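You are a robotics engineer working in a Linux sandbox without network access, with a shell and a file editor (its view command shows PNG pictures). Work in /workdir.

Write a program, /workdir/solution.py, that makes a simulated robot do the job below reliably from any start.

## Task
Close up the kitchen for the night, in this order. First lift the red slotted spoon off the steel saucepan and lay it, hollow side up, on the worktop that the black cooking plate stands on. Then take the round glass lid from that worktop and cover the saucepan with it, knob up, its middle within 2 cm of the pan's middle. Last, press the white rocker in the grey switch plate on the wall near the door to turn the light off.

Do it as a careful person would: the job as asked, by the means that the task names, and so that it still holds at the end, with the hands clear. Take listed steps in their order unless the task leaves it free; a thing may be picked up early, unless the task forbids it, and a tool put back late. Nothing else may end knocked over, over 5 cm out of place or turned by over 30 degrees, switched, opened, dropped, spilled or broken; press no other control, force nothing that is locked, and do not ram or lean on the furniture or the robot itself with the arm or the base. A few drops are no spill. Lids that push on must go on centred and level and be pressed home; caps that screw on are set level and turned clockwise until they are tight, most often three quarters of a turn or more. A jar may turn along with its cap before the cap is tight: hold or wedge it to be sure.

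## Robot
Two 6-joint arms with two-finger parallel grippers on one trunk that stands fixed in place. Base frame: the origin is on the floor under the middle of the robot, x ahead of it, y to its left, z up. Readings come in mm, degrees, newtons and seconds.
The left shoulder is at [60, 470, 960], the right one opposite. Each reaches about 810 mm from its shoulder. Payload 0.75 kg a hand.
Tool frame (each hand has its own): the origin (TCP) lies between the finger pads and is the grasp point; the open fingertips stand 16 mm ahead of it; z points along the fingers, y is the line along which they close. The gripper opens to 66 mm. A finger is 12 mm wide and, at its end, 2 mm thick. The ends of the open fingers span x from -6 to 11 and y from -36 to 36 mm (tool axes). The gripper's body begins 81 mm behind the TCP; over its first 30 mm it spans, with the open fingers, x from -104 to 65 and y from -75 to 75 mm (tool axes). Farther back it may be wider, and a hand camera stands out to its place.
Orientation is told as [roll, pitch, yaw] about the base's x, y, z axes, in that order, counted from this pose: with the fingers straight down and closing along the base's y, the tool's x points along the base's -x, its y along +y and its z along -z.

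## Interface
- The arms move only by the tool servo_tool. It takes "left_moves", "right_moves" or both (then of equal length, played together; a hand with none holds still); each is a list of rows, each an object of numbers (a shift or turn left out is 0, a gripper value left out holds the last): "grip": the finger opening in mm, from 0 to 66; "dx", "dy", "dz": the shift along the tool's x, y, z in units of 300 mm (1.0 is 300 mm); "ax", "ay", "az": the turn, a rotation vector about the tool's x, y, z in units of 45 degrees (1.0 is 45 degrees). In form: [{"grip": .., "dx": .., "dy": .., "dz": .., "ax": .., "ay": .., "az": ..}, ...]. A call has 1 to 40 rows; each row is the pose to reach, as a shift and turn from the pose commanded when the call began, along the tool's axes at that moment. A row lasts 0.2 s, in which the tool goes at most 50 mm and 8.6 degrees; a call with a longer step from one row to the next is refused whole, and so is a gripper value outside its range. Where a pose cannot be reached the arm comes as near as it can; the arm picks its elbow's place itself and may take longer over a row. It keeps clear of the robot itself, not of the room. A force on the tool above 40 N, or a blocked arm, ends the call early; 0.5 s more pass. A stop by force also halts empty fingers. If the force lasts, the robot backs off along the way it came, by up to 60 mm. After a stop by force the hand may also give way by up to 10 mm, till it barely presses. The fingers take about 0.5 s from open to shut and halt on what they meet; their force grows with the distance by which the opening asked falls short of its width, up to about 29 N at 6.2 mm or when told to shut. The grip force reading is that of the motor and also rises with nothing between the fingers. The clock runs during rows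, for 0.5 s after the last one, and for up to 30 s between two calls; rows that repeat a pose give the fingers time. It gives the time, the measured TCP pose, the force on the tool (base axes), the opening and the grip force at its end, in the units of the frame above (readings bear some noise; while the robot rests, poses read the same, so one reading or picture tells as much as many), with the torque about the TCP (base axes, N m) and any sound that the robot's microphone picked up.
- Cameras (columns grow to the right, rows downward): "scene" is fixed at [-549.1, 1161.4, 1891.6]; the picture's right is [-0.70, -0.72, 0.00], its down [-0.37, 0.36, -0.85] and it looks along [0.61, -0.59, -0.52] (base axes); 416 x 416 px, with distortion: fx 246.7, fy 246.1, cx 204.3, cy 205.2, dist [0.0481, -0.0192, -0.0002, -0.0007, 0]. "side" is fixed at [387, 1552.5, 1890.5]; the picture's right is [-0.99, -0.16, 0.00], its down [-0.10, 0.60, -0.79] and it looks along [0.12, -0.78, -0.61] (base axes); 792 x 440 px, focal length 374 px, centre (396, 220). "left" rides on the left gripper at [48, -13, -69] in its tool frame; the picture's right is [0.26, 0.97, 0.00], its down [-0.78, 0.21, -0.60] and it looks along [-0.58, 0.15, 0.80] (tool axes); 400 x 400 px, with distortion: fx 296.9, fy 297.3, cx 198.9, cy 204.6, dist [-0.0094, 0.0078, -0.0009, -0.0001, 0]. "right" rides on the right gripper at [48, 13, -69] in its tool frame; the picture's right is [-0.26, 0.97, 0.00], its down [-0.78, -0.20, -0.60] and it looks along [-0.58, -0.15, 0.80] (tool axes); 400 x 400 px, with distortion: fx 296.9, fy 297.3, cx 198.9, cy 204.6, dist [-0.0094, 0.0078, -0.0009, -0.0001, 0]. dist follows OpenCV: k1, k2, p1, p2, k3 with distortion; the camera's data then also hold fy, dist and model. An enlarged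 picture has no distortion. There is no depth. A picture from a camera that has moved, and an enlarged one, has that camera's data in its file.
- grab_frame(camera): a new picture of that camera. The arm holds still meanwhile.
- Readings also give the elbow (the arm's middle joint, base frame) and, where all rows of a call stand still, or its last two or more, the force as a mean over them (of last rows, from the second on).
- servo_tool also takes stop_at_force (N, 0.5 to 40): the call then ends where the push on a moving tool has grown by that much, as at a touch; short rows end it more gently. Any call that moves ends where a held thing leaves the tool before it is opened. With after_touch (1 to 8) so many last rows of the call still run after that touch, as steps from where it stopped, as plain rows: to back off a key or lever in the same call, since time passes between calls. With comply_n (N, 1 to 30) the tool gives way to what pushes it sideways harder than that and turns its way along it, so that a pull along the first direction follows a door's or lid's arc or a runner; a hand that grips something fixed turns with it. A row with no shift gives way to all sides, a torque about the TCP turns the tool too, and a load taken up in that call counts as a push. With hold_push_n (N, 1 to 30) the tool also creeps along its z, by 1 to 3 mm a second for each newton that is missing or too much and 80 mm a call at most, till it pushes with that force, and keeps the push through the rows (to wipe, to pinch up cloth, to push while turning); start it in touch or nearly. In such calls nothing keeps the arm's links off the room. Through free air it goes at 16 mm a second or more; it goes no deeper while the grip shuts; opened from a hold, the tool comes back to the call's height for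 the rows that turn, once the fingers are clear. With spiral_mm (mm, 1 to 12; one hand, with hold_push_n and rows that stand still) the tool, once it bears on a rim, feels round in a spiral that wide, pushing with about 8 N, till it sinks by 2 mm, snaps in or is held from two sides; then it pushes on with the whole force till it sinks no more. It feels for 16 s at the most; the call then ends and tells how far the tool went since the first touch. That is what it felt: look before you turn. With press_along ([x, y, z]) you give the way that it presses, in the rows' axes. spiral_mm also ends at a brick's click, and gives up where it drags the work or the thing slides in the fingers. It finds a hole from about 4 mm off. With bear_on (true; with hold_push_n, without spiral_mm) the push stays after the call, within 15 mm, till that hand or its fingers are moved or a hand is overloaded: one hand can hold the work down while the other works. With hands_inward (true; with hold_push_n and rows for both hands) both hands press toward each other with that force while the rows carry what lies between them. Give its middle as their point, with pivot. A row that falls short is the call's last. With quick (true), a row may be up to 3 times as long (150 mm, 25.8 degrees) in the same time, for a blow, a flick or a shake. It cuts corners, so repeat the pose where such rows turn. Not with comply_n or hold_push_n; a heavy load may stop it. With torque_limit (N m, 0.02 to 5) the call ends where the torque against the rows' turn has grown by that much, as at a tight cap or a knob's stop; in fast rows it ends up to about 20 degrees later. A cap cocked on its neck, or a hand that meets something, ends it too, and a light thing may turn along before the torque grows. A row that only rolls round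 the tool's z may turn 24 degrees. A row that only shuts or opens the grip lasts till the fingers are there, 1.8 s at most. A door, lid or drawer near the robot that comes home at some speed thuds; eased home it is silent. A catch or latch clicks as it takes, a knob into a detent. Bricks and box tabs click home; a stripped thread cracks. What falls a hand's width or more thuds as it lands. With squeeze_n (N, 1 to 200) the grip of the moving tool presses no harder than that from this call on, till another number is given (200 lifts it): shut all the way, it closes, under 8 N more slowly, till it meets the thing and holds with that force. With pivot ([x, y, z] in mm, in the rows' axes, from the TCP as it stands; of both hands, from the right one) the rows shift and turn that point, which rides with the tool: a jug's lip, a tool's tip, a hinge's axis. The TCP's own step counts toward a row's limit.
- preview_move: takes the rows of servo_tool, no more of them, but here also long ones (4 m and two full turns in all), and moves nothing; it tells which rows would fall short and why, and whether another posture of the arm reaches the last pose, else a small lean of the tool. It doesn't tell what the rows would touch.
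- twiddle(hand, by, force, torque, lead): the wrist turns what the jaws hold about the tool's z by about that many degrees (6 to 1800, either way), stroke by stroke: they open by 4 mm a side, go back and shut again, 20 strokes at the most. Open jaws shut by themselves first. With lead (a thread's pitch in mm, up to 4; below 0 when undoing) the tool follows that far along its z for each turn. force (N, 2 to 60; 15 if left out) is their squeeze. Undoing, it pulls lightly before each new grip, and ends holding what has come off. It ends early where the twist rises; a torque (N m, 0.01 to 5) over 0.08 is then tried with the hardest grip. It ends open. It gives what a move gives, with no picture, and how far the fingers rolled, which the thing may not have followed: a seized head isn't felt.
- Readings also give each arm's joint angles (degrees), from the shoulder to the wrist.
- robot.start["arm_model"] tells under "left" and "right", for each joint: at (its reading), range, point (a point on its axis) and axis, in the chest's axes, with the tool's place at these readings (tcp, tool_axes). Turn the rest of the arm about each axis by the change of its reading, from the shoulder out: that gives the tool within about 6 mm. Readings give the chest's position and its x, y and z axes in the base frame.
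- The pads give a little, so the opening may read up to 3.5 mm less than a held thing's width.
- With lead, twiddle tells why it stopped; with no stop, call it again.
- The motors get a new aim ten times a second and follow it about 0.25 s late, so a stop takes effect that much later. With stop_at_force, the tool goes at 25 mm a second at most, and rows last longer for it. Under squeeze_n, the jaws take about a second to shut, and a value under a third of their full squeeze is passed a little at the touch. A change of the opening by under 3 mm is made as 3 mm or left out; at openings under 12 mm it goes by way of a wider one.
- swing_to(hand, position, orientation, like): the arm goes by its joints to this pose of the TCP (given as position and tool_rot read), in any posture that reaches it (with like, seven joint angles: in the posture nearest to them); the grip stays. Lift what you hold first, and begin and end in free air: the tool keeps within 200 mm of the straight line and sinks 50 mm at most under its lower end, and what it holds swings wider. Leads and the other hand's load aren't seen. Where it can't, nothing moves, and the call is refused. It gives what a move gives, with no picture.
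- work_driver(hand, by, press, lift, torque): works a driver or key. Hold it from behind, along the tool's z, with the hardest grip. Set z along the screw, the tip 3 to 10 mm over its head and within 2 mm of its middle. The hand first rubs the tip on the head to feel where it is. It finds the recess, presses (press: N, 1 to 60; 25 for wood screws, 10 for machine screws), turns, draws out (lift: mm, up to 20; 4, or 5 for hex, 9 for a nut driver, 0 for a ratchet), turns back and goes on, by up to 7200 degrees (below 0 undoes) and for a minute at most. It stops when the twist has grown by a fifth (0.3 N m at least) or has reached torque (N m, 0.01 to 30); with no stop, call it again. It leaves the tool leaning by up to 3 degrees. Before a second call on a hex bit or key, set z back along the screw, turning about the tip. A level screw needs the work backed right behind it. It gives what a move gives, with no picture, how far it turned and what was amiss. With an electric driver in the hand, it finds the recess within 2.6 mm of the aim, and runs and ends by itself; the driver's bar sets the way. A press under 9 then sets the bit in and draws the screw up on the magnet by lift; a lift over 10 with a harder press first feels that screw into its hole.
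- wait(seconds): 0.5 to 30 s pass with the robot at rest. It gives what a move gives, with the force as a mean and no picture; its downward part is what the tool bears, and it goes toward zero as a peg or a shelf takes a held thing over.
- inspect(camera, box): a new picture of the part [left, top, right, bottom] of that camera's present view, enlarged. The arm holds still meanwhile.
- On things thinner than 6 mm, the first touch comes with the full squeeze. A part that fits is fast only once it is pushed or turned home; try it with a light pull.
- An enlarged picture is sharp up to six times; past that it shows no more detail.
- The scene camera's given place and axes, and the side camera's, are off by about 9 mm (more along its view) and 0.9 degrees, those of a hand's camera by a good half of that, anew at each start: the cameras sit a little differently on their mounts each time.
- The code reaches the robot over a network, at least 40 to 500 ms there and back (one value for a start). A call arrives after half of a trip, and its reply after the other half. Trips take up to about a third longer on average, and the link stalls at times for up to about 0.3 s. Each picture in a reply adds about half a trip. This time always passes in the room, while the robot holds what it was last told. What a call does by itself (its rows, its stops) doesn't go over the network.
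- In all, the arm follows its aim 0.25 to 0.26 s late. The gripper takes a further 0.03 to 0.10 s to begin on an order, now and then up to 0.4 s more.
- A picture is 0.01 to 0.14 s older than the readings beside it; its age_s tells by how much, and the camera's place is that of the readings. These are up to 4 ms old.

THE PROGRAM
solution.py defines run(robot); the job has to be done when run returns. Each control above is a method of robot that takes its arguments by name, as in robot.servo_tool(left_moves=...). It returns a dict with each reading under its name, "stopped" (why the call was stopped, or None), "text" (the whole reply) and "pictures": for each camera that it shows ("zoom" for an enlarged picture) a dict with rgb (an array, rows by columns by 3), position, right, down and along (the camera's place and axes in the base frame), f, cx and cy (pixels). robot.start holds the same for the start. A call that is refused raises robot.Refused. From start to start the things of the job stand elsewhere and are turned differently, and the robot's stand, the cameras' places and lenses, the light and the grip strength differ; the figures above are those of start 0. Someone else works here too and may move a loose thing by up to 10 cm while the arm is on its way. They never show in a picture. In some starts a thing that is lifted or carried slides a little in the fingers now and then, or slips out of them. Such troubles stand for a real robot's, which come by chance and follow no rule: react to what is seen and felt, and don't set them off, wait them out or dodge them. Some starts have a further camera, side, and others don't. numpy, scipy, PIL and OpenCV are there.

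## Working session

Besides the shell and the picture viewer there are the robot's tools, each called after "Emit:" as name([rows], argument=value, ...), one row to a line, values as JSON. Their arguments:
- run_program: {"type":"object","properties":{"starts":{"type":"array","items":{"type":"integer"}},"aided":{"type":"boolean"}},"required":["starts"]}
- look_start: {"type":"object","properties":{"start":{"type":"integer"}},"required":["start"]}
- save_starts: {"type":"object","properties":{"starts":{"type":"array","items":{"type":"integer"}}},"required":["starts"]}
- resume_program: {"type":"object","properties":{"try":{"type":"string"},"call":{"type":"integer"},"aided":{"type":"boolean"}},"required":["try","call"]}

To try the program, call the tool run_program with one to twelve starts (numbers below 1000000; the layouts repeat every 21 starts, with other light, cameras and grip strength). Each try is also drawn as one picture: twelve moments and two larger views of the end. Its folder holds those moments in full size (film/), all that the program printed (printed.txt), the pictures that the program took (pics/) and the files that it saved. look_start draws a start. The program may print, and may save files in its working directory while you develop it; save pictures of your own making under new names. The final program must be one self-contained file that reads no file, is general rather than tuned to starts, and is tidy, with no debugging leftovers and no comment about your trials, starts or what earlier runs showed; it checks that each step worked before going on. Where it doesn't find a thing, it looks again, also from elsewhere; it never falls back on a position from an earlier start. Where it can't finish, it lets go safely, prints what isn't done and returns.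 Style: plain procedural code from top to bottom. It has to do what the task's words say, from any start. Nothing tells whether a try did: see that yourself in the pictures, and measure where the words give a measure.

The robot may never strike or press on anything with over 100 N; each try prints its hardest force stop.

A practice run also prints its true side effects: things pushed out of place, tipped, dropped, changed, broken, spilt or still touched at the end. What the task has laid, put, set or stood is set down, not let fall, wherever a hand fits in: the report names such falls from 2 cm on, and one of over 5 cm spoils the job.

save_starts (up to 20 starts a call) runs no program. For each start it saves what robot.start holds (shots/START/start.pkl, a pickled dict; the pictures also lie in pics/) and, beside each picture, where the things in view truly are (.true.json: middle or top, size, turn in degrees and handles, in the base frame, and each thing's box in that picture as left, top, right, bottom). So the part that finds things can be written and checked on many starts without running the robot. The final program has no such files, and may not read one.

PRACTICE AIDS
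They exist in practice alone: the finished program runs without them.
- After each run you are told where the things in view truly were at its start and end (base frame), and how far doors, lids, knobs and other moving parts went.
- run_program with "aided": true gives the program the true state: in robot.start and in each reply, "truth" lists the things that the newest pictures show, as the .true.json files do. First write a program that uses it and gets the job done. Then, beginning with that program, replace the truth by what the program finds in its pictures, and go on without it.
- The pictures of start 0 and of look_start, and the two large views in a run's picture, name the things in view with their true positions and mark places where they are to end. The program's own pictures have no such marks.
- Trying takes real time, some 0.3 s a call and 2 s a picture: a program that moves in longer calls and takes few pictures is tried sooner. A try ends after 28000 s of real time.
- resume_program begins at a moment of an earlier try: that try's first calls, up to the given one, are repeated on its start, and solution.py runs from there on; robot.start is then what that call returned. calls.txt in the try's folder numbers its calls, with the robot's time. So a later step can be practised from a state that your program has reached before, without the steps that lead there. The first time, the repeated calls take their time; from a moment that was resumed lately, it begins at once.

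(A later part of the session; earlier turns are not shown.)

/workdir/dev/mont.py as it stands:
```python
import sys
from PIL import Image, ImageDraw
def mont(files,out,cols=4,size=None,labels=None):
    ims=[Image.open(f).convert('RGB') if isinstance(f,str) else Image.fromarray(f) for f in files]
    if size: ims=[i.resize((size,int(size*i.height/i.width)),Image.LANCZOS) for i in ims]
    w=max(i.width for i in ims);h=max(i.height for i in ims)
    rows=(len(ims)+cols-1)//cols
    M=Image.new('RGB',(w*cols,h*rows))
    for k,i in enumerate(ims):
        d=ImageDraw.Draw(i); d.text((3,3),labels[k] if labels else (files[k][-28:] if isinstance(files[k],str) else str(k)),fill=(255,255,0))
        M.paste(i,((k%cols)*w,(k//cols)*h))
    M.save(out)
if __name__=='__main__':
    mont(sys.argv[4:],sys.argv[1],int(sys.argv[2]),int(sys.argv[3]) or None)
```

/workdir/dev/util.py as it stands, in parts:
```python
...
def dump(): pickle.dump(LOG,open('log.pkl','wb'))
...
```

View /tmp/a.png

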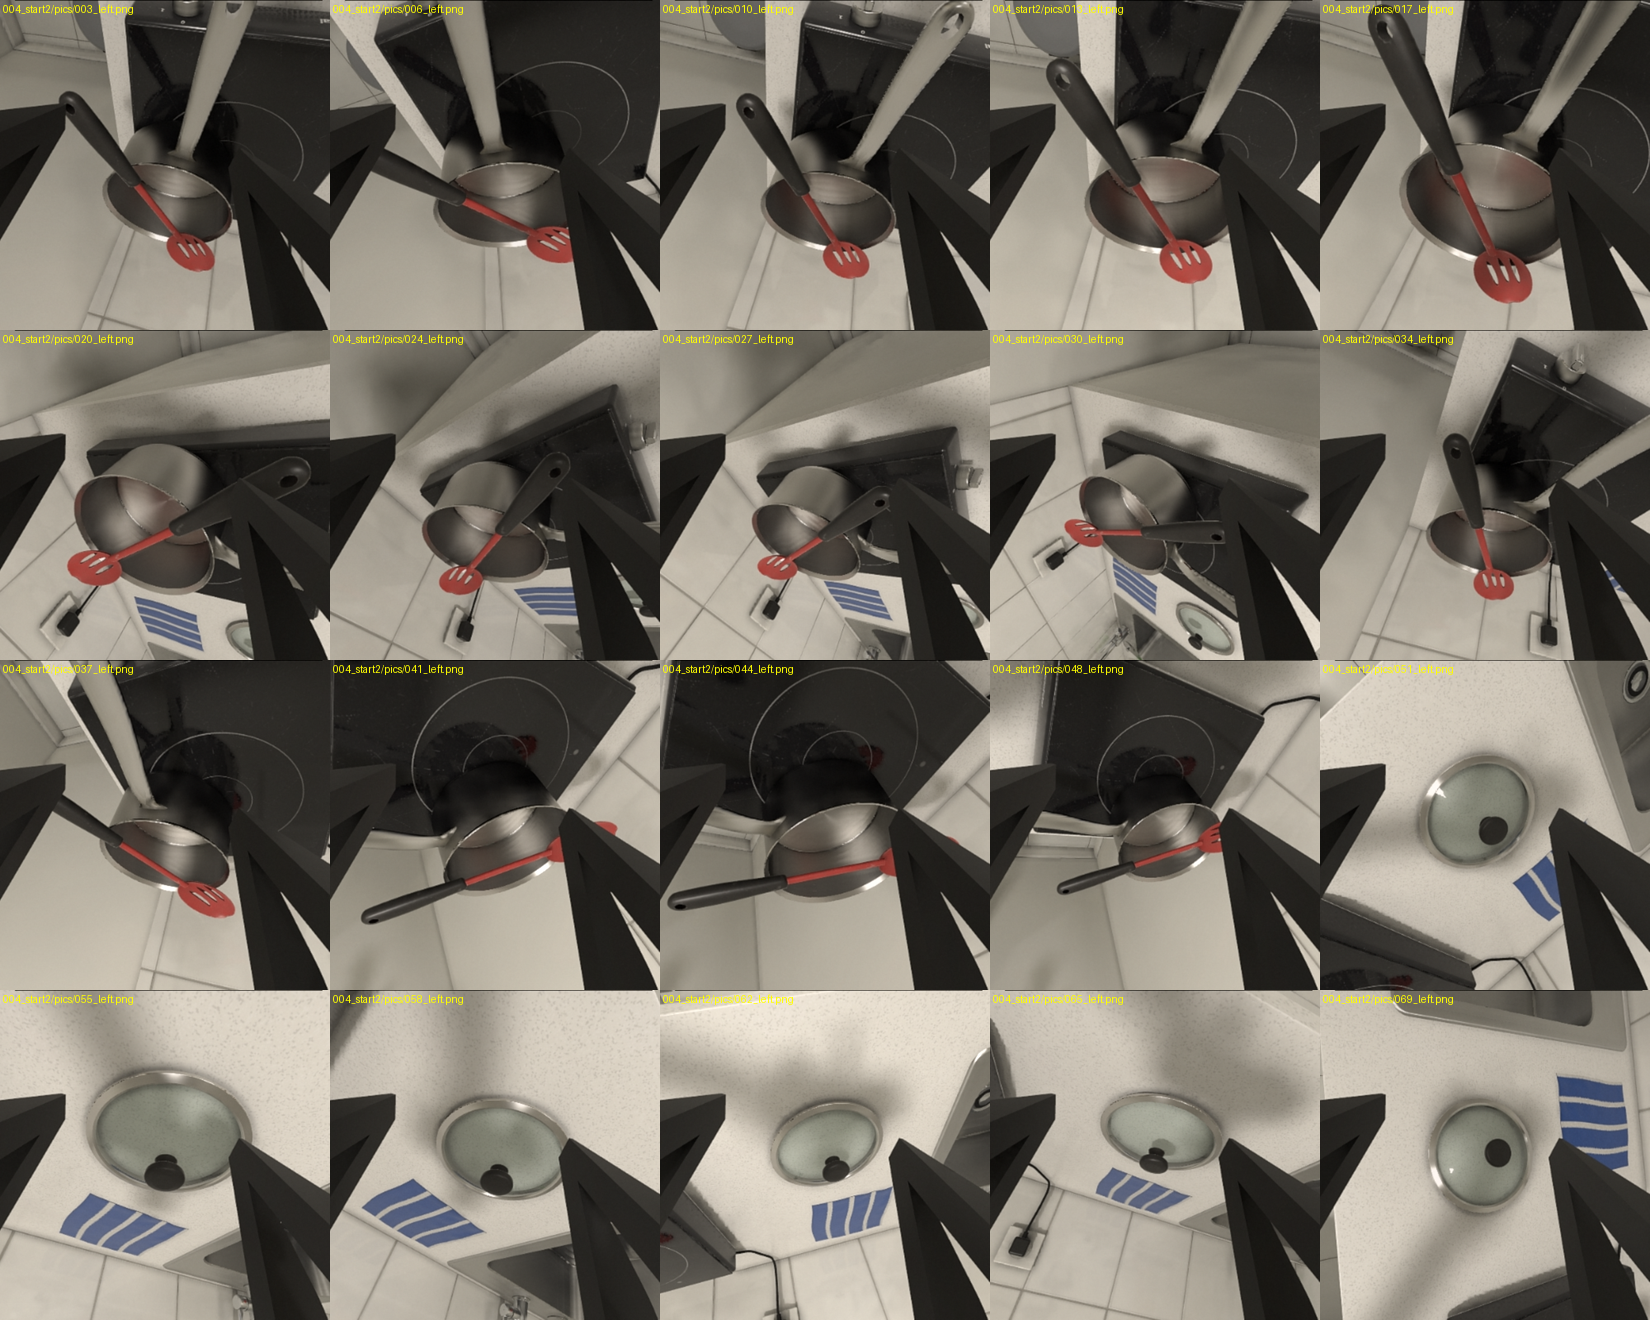

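View /tmp/b.png

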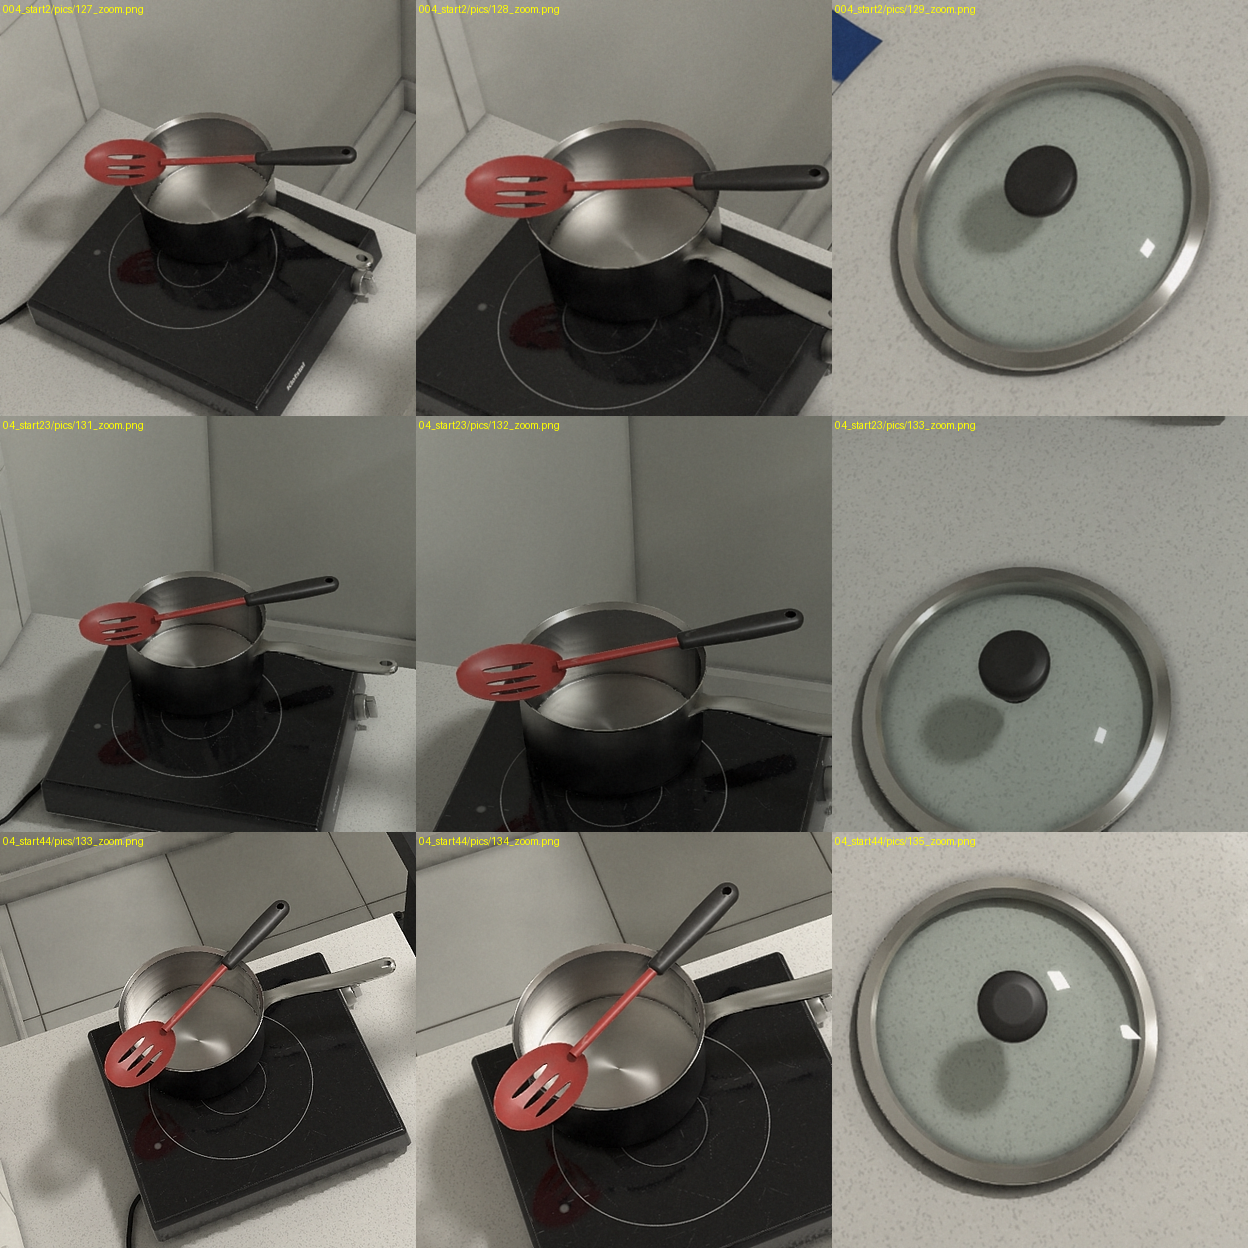

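```bash
cd /workdir; P=runs/004_start2/pics; L=($(ls $P/*left.png)); python3 dev/mont.py /tmp/a.png 6 270 ${L[@]:21:16};  python3 dev/mont.py /tmp/b.png 2 800 ${L[5]} ${L[27]} ${L[31]} ${L[25]}
```

```text
(no output)
```

View /tmp/a.png

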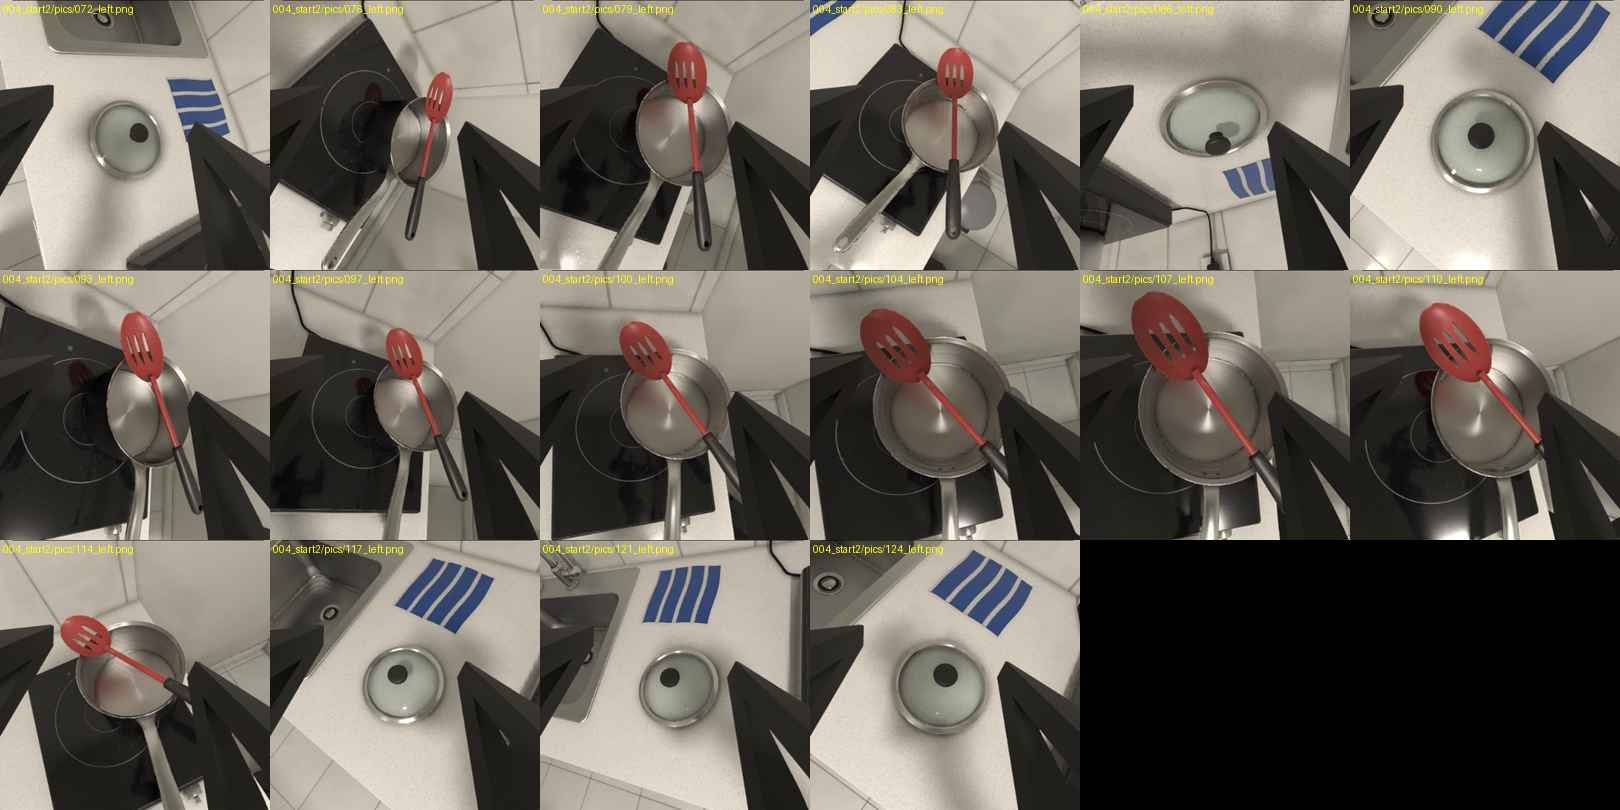

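View /tmp/b.png

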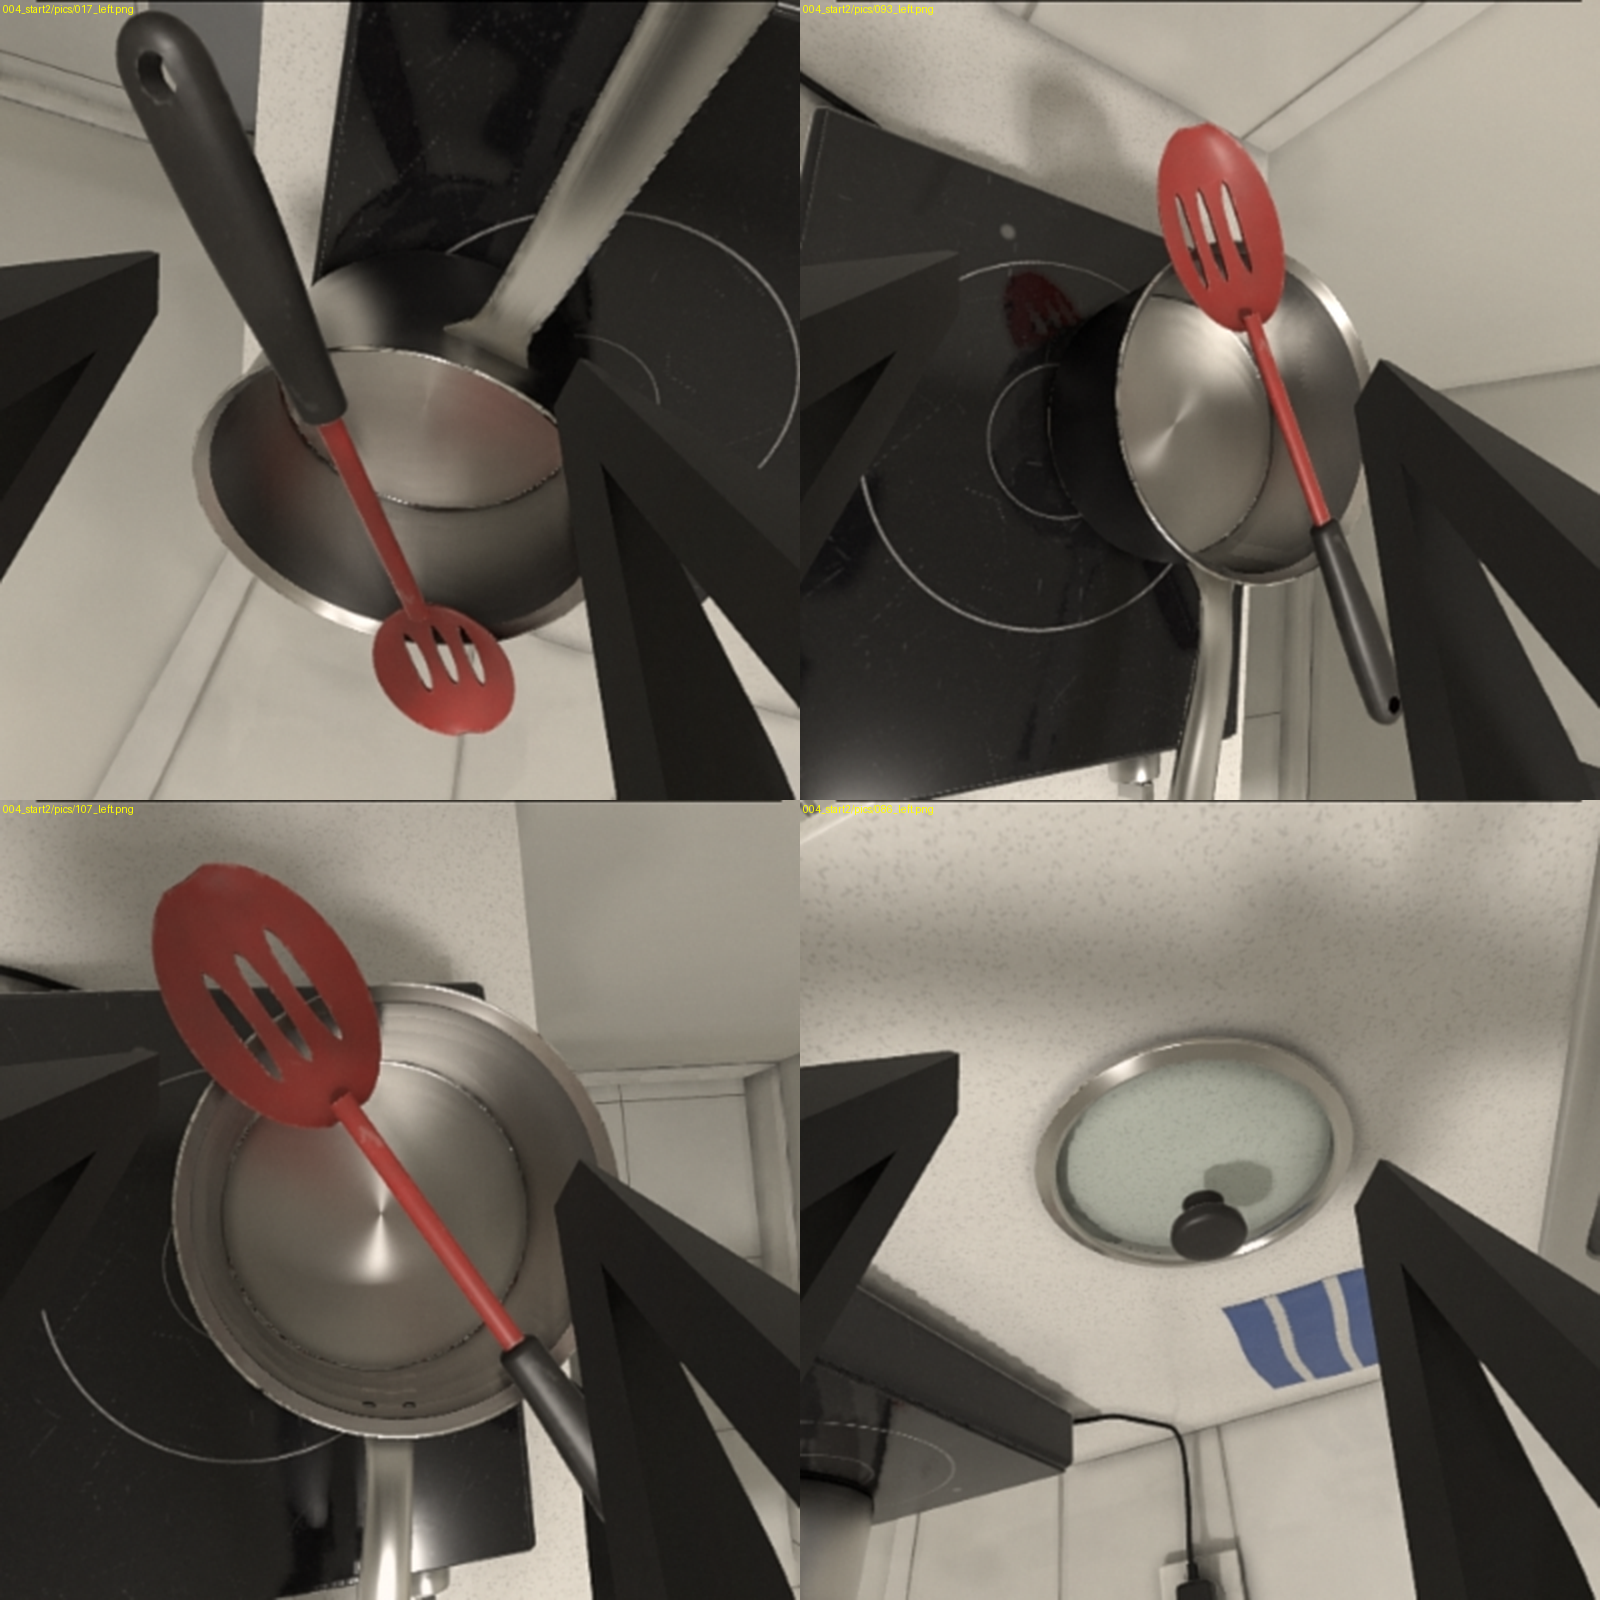

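```bash
cd /workdir; cat > dev/common.py <<'E'
import sys; sys.path.insert(0,'/workdir/dev')
from kin import *
from mont import mont
import pickle, cv2, glob, json
np.set_printoptions(precision=2,suppress=True,linewidth=200)
def load(run): return pickle.load(open(f'/workdir/runs/{run}/log.pkl','rb'))
def truth(r): return {t['name']:t for t in r['truth']}
def pan_mid(T):
    a=np.radians(T['saucepan']['yaw']); p=np.array(T['saucepan']['centre'])-83*np.array([np.cos(a),np.sin(a),0]); p[2]=1064; return p
def cam_of(pic):
    M=np.array([pic['right'],pic['down'],pic['along']]).T; U,_,V=np.linalg.svd(M)
    return np.array(pic['position'],float),U@V
def proj(pic,c,R,P):
    d=(np.asarray(P,float)-c)@R; x=d[...,0]/d[...,2]; y=d[...,1]/d[...,2]
    k=pic.get('dist')
    if k is not None:
        r=np.minimum(x*x+y*y,2); g=1+k[0]*r+k[1]*r*r+k[4]*r**3
        x,y=x*g+2*k[2]*x*y+k[3]*(r+2*x*x), y*g+k[2]*(r+2*y*y)+2*k[3]*x*y
    return np.stack([pic['cx']+pic['f']*x,pic['cy']+pic.get('fy',pic['f'])*y],-1)
def circ(c,r,n=72):
    a=np.arange(n)*2*np.pi/n; return np.asarray(c)+r*np.stack([np.cos(a),np.sin(a),0*a],1)
def dots(im,uv,col,s=1):
    for u,v in uv:
        if abs(u)<5000 and abs(v)<5000: cv2.circle(im,(int(((u+.5)*s-.5)*16),int(((v+.5)*s-.5)*16)),12,col,-1,cv2.LINE_AA,4)
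E
cat > dev/t2.py <<'E'
from common import *
log=load(sys.argv[1]); T=truth(log[0]); pan=pan_mid(T); lid=np.array(T['saucepan lid']['centre']); pl=np.array(T['induction plate']['centre'])
ims=[]
for r in log:
    if r['tag'] in('pic','zoom'):
        pic=list(r['pictures'].values())[0]; c,R=cam_of(pic); im=pic['rgb'].copy()
        for P in (circ(pan,89),circ([*lid[:2],920],90),circ([*lid[:2],963],21,24),circ([pl[0]+20,pl[1],975],100),[[pl[0]+a,pl[1]+b,975] for a in(-170,170) for b in(-145,145)]):
            P=np.array(P); P=P[(P-c)@R[:,2]>50]
            if len(P): dots(im,proj(pic,c,R,P),(0,255,0))
        ims.append(im)
mont(ims[:36:2]+ims[36:38],'/tmp/a.png',5,330)
E
python3 dev/t2.py 004_start2
```

```text
(no output)
```

View /tmp/a.png

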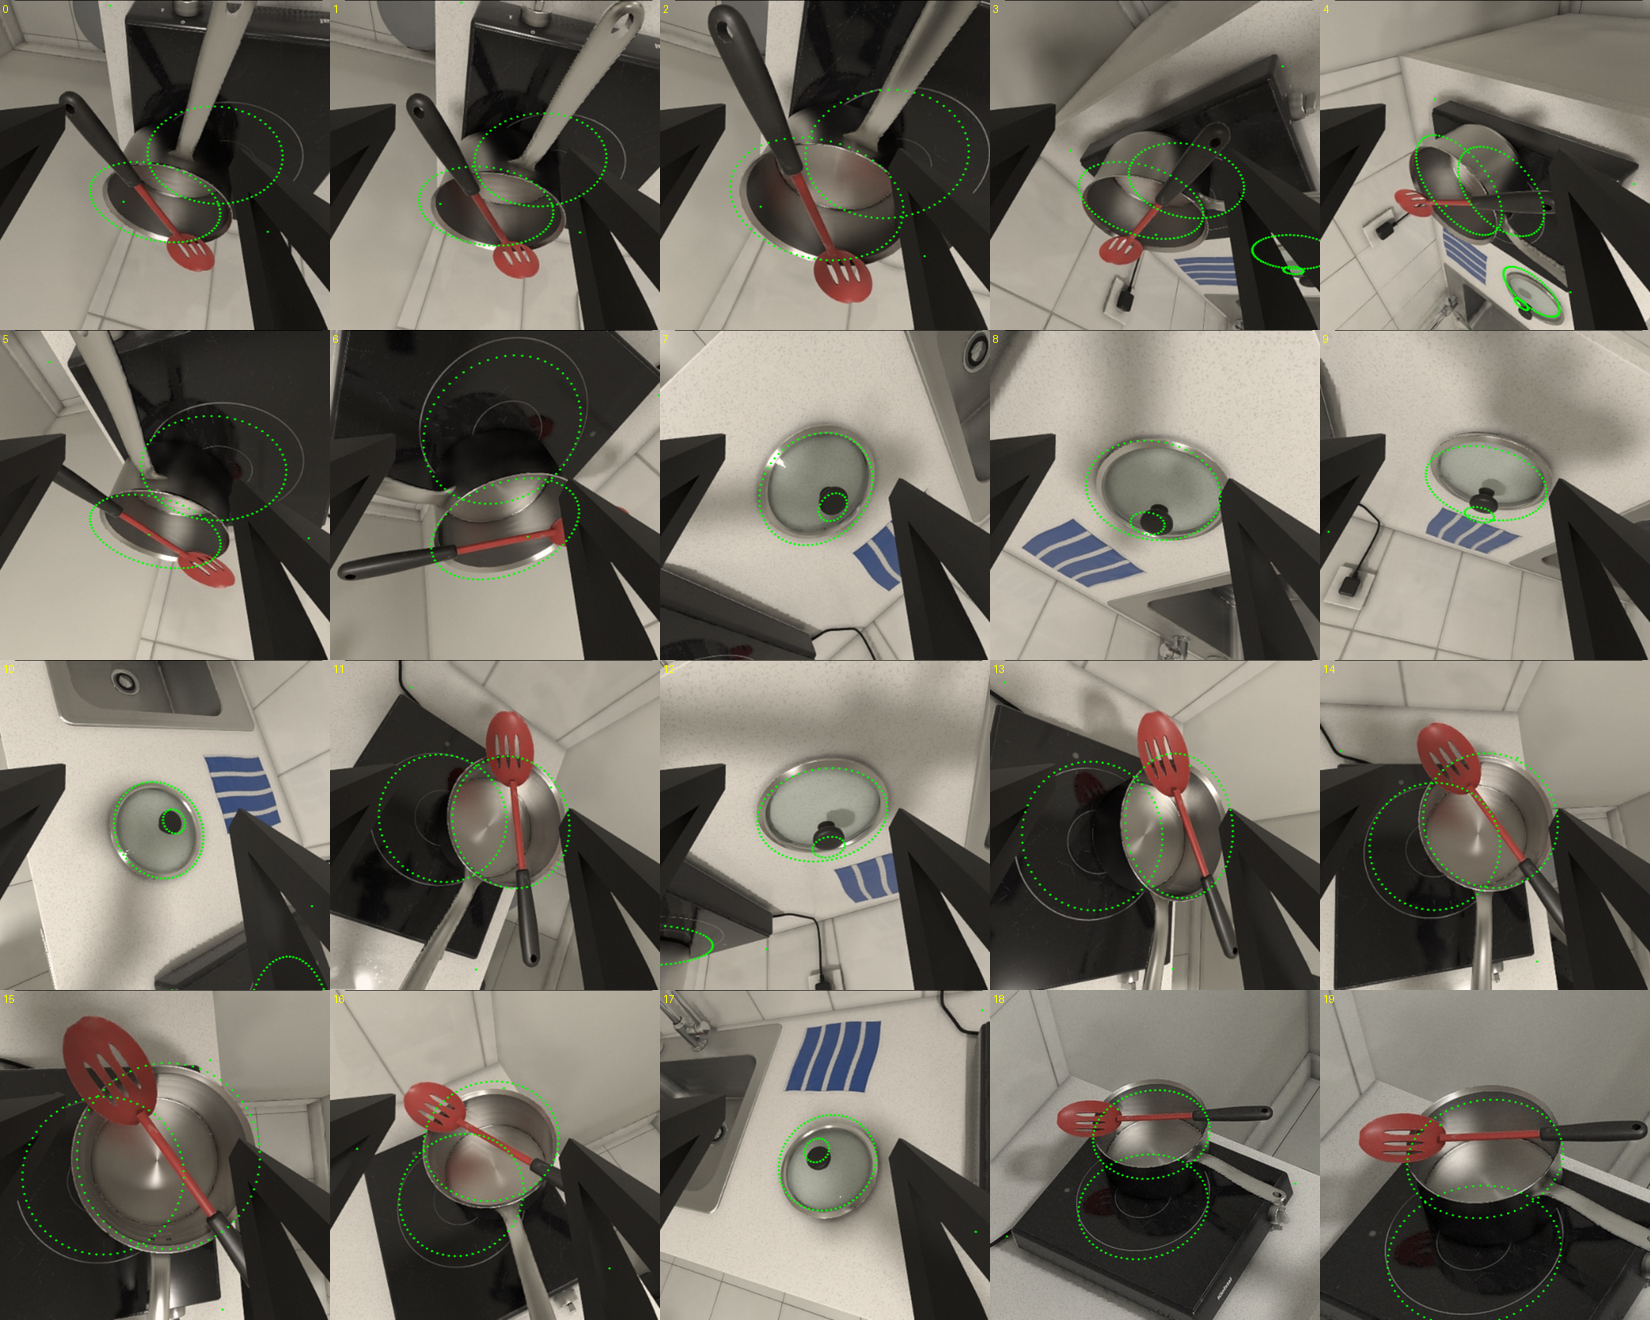

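```bash
cd /workdir; cat > dev/ba.py <<'E'
from common import *
from scipy.ndimage import map_coordinates, gaussian_filter
from scipy.optimize import least_squares
D0=dict(lip_r=82.,lip_z=1059.,bot_r=76.,bot_z=980.,ring_r=100.,ring2_r=42.,ring_x=20.,lid_z=920.,lidin_r=78.,lidin_z=925.,knob_r=21.,knob_z=962.,pan_r=89.,pan_z=1064.,lid_r=90.)
try: D0.update(pickle.load(open('/workdir/dev/dims.pkl','rb')))
except Exception: pass
def line(a,b,n): return np.linspace(a,b,n)
def prims(T,D):
    pan=pan_mid(T); lid=np.array(T['saucepan lid']['centre']); pl=np.array(T['induction plate']['centre']); top=np.array(T['right sink unit worktop']['top'])
    return [('pan','step',circ([*pan[:2],D['pan_z']],D['pan_r'],120)),('lip','step',circ([*pan[:2],D['lip_z']],D['lip_r'],120)),
      ('bot','dark',circ([*pan[:2],D['bot_z']],D['bot_r'],90)),('ring','bright',circ([pl[0]+D['ring_x'],pl[1],975],D['ring_r'],120)),
      ('ring2','bright',circ([pl[0]+D['ring_x'],pl[1],975],D['ring2_r'],40)),
      ('lid','step',circ([*lid[:2],D['lid_z']],D['lid_r'],120)),('lidin','step',circ([*lid[:2],D['lidin_z']],D['lidin_r'],120)),
      ('knob','step',circ([*lid[:2],D['knob_z']],D['knob_r'],40)),
      ('front','step',line([top[0]-298,top[1]-360,910],[top[0]-298,top[1]+700,910],120)),
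      ('end','step',line([top[0]-290,top[1]-373.5,910],[top[0]+290,top[1]-373.5,910],60))]
def visible(name,P,c,T,D):
    pan=pan_mid(T); ok=np.ones(len(P),bool)
    def at(z): return c+(P-c)*((z-c[2])/(P[:,2]-c[2]))[:,None]
    rad=lambda Q,m=pan:np.hypot(*(Q[:,:2]-m[:2]).T)
    if name=='bot': ok=rad(at(1060))<78
    elif name=='lip': ok=rad(at(1064))<86.5
    elif name in('ring','ring2','front','end','lid','lidin','knob'):
        for z in (976,1000,1020,1040,1064): ok&=rad(at(z))>92
        if name in('front','end','lid','lidin','knob'):
            pl=np.array(T['induction plate']['centre'])
            for z in(915,945,975):
                Q=at(z); ok&=~((abs(Q[:,0]-pl[0])<178)&(abs(Q[:,1]-pl[1])<152))
        if name=='knob':
            lid=np.array(T['saucepan lid']['centre']); v=c-[*lid[:2],962]; h=np.hypot(*v[:2])
            if h/v[2]>0.35: ok&=np.abs((P[:,:2]-lid[:2])@v[:2]/h)<9
    return ok
def prep(pic,hand):
    rgb=pic['rgb'].astype(np.float32); g=np.sqrt(rgb.mean(2)+8)
    red=(rgb[...,0]-rgb[...,1])/(rgb[...,0]+rgb[...,1]+20)>0.2
    bad=red.astype(np.uint8)
    if hand is not None: bad|=hand
    bad=cv2.dilate(bad,np.ones((7,7),np.uint8)); bad[:3]=1;bad[-3:]=1;bad[:,:3]=1;bad[:,-3:]=1
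    return dict(gx=gaussian_filter(g,.8,order=(0,1)),gy=gaussian_filter(g,.8,order=(1,0)),lap=-(gaussian_filter(g,1,order=(0,2))+gaussian_filter(g,1,order=(2,0))),bad=bad)
def samp(a,uv): return map_coordinates(a,[uv[...,1],uv[...,0]],order=1,mode='constant')
def resp(I,kind,uv,n):
    if kind=='step': return np.abs(samp(I['gx'],uv)*n[...,0]+samp(I['gy'],uv)*n[...,1])
    return np.maximum(0,samp(I['lap'],uv)*(1 if kind=='bright' else -1))*1.5
def moved(c,R,x): return c+x[:3],Rotation.from_rotvec(x[3:],degrees=True).as_matrix()@R
def view(v,T,D,x):
    c,R=moved(v['c'],v['R'],x); out=[]
    for k,(name,kind,P) in enumerate(prims(T,D)):
        uv=proj(v['pic'],c,R,P); t=np.gradient(uv,axis=0); n=np.stack([t[:,1],-t[:,0]],1); n/=np.linalg.norm(n,axis=1)[:,None]+1e-9
        H,W=v['I']['bad'].shape
        ok=visible(name,P,c,T,D)&((P-c)@R[:,2]>50)&(uv[:,0]>2)&(uv[:,0]<W-3)&(uv[:,1]>2)&(uv[:,1]<H-3)
        i=np.nonzero(ok)[0]; out.append((k,kind,i,uv[i],n[i]))
    return out
def coarse(v,T,D):
    best=(-1,None); g=np.arange(-40,41,1.5); S=np.stack(np.meshgrid(g,g),-1).reshape(-1,2); f=v['pic']['f']; hand=f<400
    for roll in ((-3,-1.5,0,1.5,3) if hand else (0,)):
      for dz in ((-12,-6,0,6,12) if hand else (0,)):
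        x=np.r_[v['R'][:,2]*dz,v['R'][:,2]*roll]; sc=0
        for k,kind,i,uv,n in view(v,T,D,x):
            if not len(i): continue
            U=np.rint(uv[None,::2]+S[:,None]).astype(int); H,W=v['I']['bad'].shape; a=np.clip(U[...,1],0,H-1); b=np.clip(U[...,0],0,W-1); I=v['I']
            r=np.abs(I['gx'][a,b]*n[::2,0]+I['gy'][a,b]*n[::2,1]) if kind=='step' else np.maximum(0,I['lap'][a,b]*(1.5 if kind=='bright' else -1.5))
            sc=sc+(np.minimum(r,.3)*(1-I['bad'][a,b])).sum(1)
        j=np.argmax(sc)
        if sc[j]>best[0]: best=(sc[j],x,S[j])
    _,x,s=best; W=view(v,T,D,x); c,R=moved(v['c'],v['R'],x); PP=prims(T,D)
    P=np.vstack([PP[k][2][i] for k,_,i,_,_ in W]); U=np.vstack([uv+s for _,_,_,uv,_ in W])
    return least_squares(lambda x:np.r_[(proj(v['pic'],*moved(v['c'],v['R'],x),P)-U).ravel()*.1,x/[10,10,10,3,3,3]],x).x
def match(v,T,D,rng):
    M=[]; o=np.arange(-rng,rng+.01,.25)
    for k,kind,i,uv,n in view(v,T,D,v['x']):
        if not len(i): continue
        U=uv[:,None]+o[None,:,None]*n[:,None]; r=resp(v['I'],kind,U,n[:,None]); pk=np.zeros_like(r); pk[:,1:-1]=r[:,1:-1]*(r[:,1:-1]>=r[:,2:])*(r[:,1:-1]>r[:,:-2])
        j=np.argmax(pk*np.exp(-.5*(o/rng*1.3)**2),1); a=np.arange(len(i)); ok=(pk[a,j]>.08)&(samp(v['I']['bad'].astype(float),U[a,j])<.1)
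        M.append((k,i[ok],U[a,j][ok],n[ok]))
    v['M']=M
def resid(v,PP,x):
    c,R=moved(v['c'],v['R'],x)
    return np.concatenate([((proj(v['pic'],c,R,PP[k][2][i])-U)*n).sum(1) for k,i,U,n in v['M']])
def rob(r,s=.6): return np.sign(r)*np.sqrt(np.log1p((r/s)**2))
def refine(v,T,D,ranges=(5,3,2,2)):
    PP=prims(T,D)
    for rng in ranges:
        match(v,T,D,rng)
        s=least_squares(lambda x:np.r_[rob(resid(v,PP,x),.3*rng),x/[10,10,10,3,3,3]],v['x'],method='lm'); v['x']=s.x; v['J']=s.jac
def views(run):
    log=load(run); T=truth(log[0]); V=[]
    H=np.percentile([r['pictures']['left']['rgb'].mean(2) for r in log if r['tag']=='pic'],70,axis=0)
    hand=(H<.55*np.median(H)).astype(np.uint8)
    for r in log:
        if r['tag'] in('pic','zoom'):
            pic=list(r['pictures'].values())[0]; c,R=cam_of(pic); V.append(dict(pic=pic,c=c,R=R,I=prep(pic,hand if r['tag']=='pic' else None),r=r,T=T,run=run))
    return V
def draw(v,D):
    im=cv2.resize(v['pic']['rgb'],None,fx=1,fy=1)
    for k,kind,i,uv,n in view(v,v['T'],D,v['x']): dots(im,uv[::2],(0,255,0))
    return im
if __name__=='__main__':
    V=sum([views(r) for r in sys.argv[1:]],[]); D=dict(D0)
    for v in V: v['x']=coarse(v,v['T'],D); refine(v,v['T'],D)
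    free=[k for k in D if k not in('pan_z','lid_r','pan_r')]
    for it in range(6):
        A=np.eye(len(free))*1e-2; b=np.zeros(len(free))
        for v in V:
            match(v,v['T'],D,3 if it<3 else 2); r0=resid(v,prims(v['T'],D),v['x']); w=1/np.sqrt(1+(r0/.7)**2)
            Jd=np.stack([(resid(v,prims(v['T'],{**D,k:D[k]+.1}),v['x'])-r0)/.1 for k in free],1)*w[:,None]
            Jx=np.stack([(resid(v,prims(v['T'],D),v['x']+e*.01)-r0)/.01 for e in np.eye(6)],1)*w[:,None]
            Pr=np.diag(1/np.array([10,10,10,3,3,3.])**2); Hi=np.linalg.inv(Jx.T@Jx+Pr); K=Jd.T@Jx@Hi
            A+=Jd.T@Jd-K@Jx.T@Jd; b+=Jd.T@(r0*w)-K@(Jx.T@(r0*w)+Pr@v['x'])
        d=-np.linalg.solve(A,b)
        for k,x in zip(free,d): D[k]+=1.5*x
        for v in V: refine(v,v['T'],D,(2,))
        print({k:round(float(x),1) for k,x in D.items()},flush=True)
    pickle.dump(D,open('/workdir/dev/dims.pkl','wb'))
    pickle.dump([{k:v[k] for k in('c','R','x','J','run','pic','r','T')} for v in V],open('/workdir/dev/ba.pkl','wb'))
    for v in V[:42]: r=resid(v,prims(v['T'],D),v['x']); print(v['x'],len(r),np.median(abs(r)).round(2))
    mont([draw(v,D) for v in V[:42:2]][:20],'/tmp/a.png',5,330)
E
time python3 dev/ba.py 004_start2 004_start44
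```

```text
{'lip_r': 83.0, 'lip_z': 1058.9, 'bot_r': 77.4, 'bot_z': 978.8, 'ring_r': 101.7, 'ring2_r': 43.1, 'ring_x': 20.4, 'lid_z': 919.8, 'lidin_r': 78.0, 'lidin_z': 924.7, 'knob_r': 20.5, 'knob_z': 962.4, 'pan_r': 89.0, 'pan_z': 1064.0, 'lid_r': 90.0}
{'lip_r': 83.5, 'lip_z': 1058.5, 'bot_r': 78.8, 'bot_z': 977.5, 'ring_r': 102.3, 'ring2_r': 43.6, 'ring_x': 20.2, 'lid_z': 919.6, 'lidin_r': 78.1, 'lidin_z': 924.3, 'knob_r': 20.3, 'knob_z': 962.3, 'pan_r': 89.0, 'pan_z': 1064.0, 'lid_r': 90.0}
{'lip_r': 83.8, 'lip_z': 1058.3, 'bot_r': 80.0, 'bot_z': 976.8, 'ring_r': 102.6, 'ring2_r': 43.7, 'ring_x': 20.0, 'lid_z': 919.4, 'lidin_r': 78.1, 'lidin_z': 923.9, 'knob_r': 20.2, 'knob_z': 962.1, 'pan_r': 89.0, 'pan_z': 1064.0, 'lid_r': 90.0}
{'lip_r': 83.8, 'lip_z': 1058.3, 'bot_r': 80.8, 'bot_z': 975.8, 'ring_r': 102.6, 'ring2_r': 43.7, 'ring_x': 19.9, 'lid_z': 919.4, 'lidin_r': 78.1, 'lidin_z': 923.5, 'knob_r': 20.2, 'knob_z': 961.9, 'pan_r': 89.0, 'pan_z': 1064.0, 'lid_r': 90.0}
{'lip_r': 83.8, 'lip_z': 1058.3, 'bot_r': 81.9, 'bot_z': 974.4, 'ring_r': 102.6, 'ring2_r': 43.8, 'ring_x': 19.8, 'lid_z': 919.3, 'lidin_r': 78.2, 'lidin_z': 923.2, 'knob_r': 20.2, 'knob_z': 961.8, 'pan_r': 89.0, 'pan_z': 1064.0, 'lid_r': 90.0}
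{'lip_r': 83.8, 'lip_z': 1058.3, 'bot_r': 82.9, 'bot_z': 973.4, 'ring_r': 102.6, 'ring2_r': 43.8, 'ring_x': 19.7, 'lid_z': 919.3, 'lidin_r': 78.2, 'lidin_z': 922.8, 'knob_r': 20.2, 'knob_z': 961.8, 'pan_r': 89.0, 'pan_z': 1064.0, 'lid_r': 90.0}
[ 0.29 10.2  -8.1  -2.39 -1.34 -3.79] 238 0.26
[-1.52 -1.82 -0.48 -2.2   0.46 -0.59] 165 0.27
[-1.23  0.19 -6.26 -2.46 -0.39 -1.74] 182 0.26
[-0.28 -0.38 -5.   -2.66  0.1  -0.99] 168 0.28
[-1.23 -9.31 -6.34 -2.54 -1.04  1.93] 156 0.29
[  1.12  -4.59 -10.34  -0.61   0.12  -0.84] 288 0.51
[ 1.47 -1.35 -7.22 -1.37  0.87 -1.54] 206 0.27
[  3.71   5.42 -11.64  -0.13   2.42  -2.58] 237 0.47
[  0.44   7.03 -16.34   0.25   1.56  -2.26] 469 0.32
[ -2.8    3.58 -10.65  -0.97   0.09  -3.14] 242 0.5
[-4.15  9.29  4.49 -1.62 -1.04 -3.17] 182 0.52
[ 9.67  5.62 -5.69 -1.5  -1.33 -3.35] 230 0.27
[ 8.35  6.76 -7.53 -2.02 -0.81 -3.55] 235 0.25
[ 9.2   5.72 -6.55 -1.22 -0.97 -4.15] 255 0.28
[11.14  0.07 -1.45 -2.18  0.01  1.28] 230 0.44
[  4.05   5.1  -13.69  -1.39  -3.38   0.54] 190 0.54
[ 3.37 -2.1   0.94  1.06 -0.39 -1.82] 194 0.56
[ 1.07 13.36 -5.09 -1.45 -2.09 -2.68] 257 0.28
[ 2.44  7.8  -1.94 -0.39 -2.7  -1.22] 214 0.36
[-2.73 -6.35 -7.64 -0.78 -1.66  2.71] 228 0.45
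[18.53  1.39  2.17 -0.93  0.96  1.81] 252 0.44
[ 7.78  0.7   1.72  0.08 -1.46 -2.28] 254 0.27
[ 4.79 -4.28 -1.27  0.31 -0.34 -2.24] 289 0.39
[ 7.83 -6.95 -7.3   0.83  1.53 -2.33] 342 0.38
[ 7.35 -3.7   0.49  0.89 -1.56 -1.37] 223 0.46
[ -7.56  -1.73 -14.31   0.83  -2.82  -1.86] 275 0.49
[ 0.32 -9.86  7.61  1.34 -1.58  0.33] 214 0.36
[ 4.29 -1.23  2.44  0.32 -1.5  -2.17] 306 0.26
[-2.08 -6.15 -1.23  0.4  -1.44 -1.5 ] 319 0.32
[ 0.96 -5.68 -2.26  0.15 -0.72 -1.88] 295 0.25
[ 1.03 -5.35 -2.04  0.1  -0.73 -2.06] 277 0.31
[-1.75 -2.57  2.02 -0.24 -1.94 -1.42] 261 0.3
[ 2.73  2.23  1.96 -0.15 -1.01 -2.47] 316 0.28
[ 7.78 15.65 -3.16 -2.54 -1.46  4.02] 226 0.29
[-2.75  9.36  1.24  0.32 -1.19 -2.84] 242 0.32
[-26.84 -13.06  -5.99   2.83  -6.3    1.03] 212 0.5
[ -5.87 -18.27   3.25   1.5   -0.22  -0.36] 300 0.27
[-11.6  -24.79   5.19   1.76  -0.4   -0.25] 284 0.34
[ 25.77 -12.11  10.78   0.24   1.84   2.19] 211 0.54
[ 11.63 -30.97 -11.38   0.95  -0.18   0.06] 327 0.28
[  3.52 -31.18   4.9    1.08   0.     0.04] 259 0.44
[-0.43 -0.93 -6.43 -0.42 -0.35  0.12] 239 0.63
real	1m16.763s
user	1m12.836s
sys	0m3.037s
```

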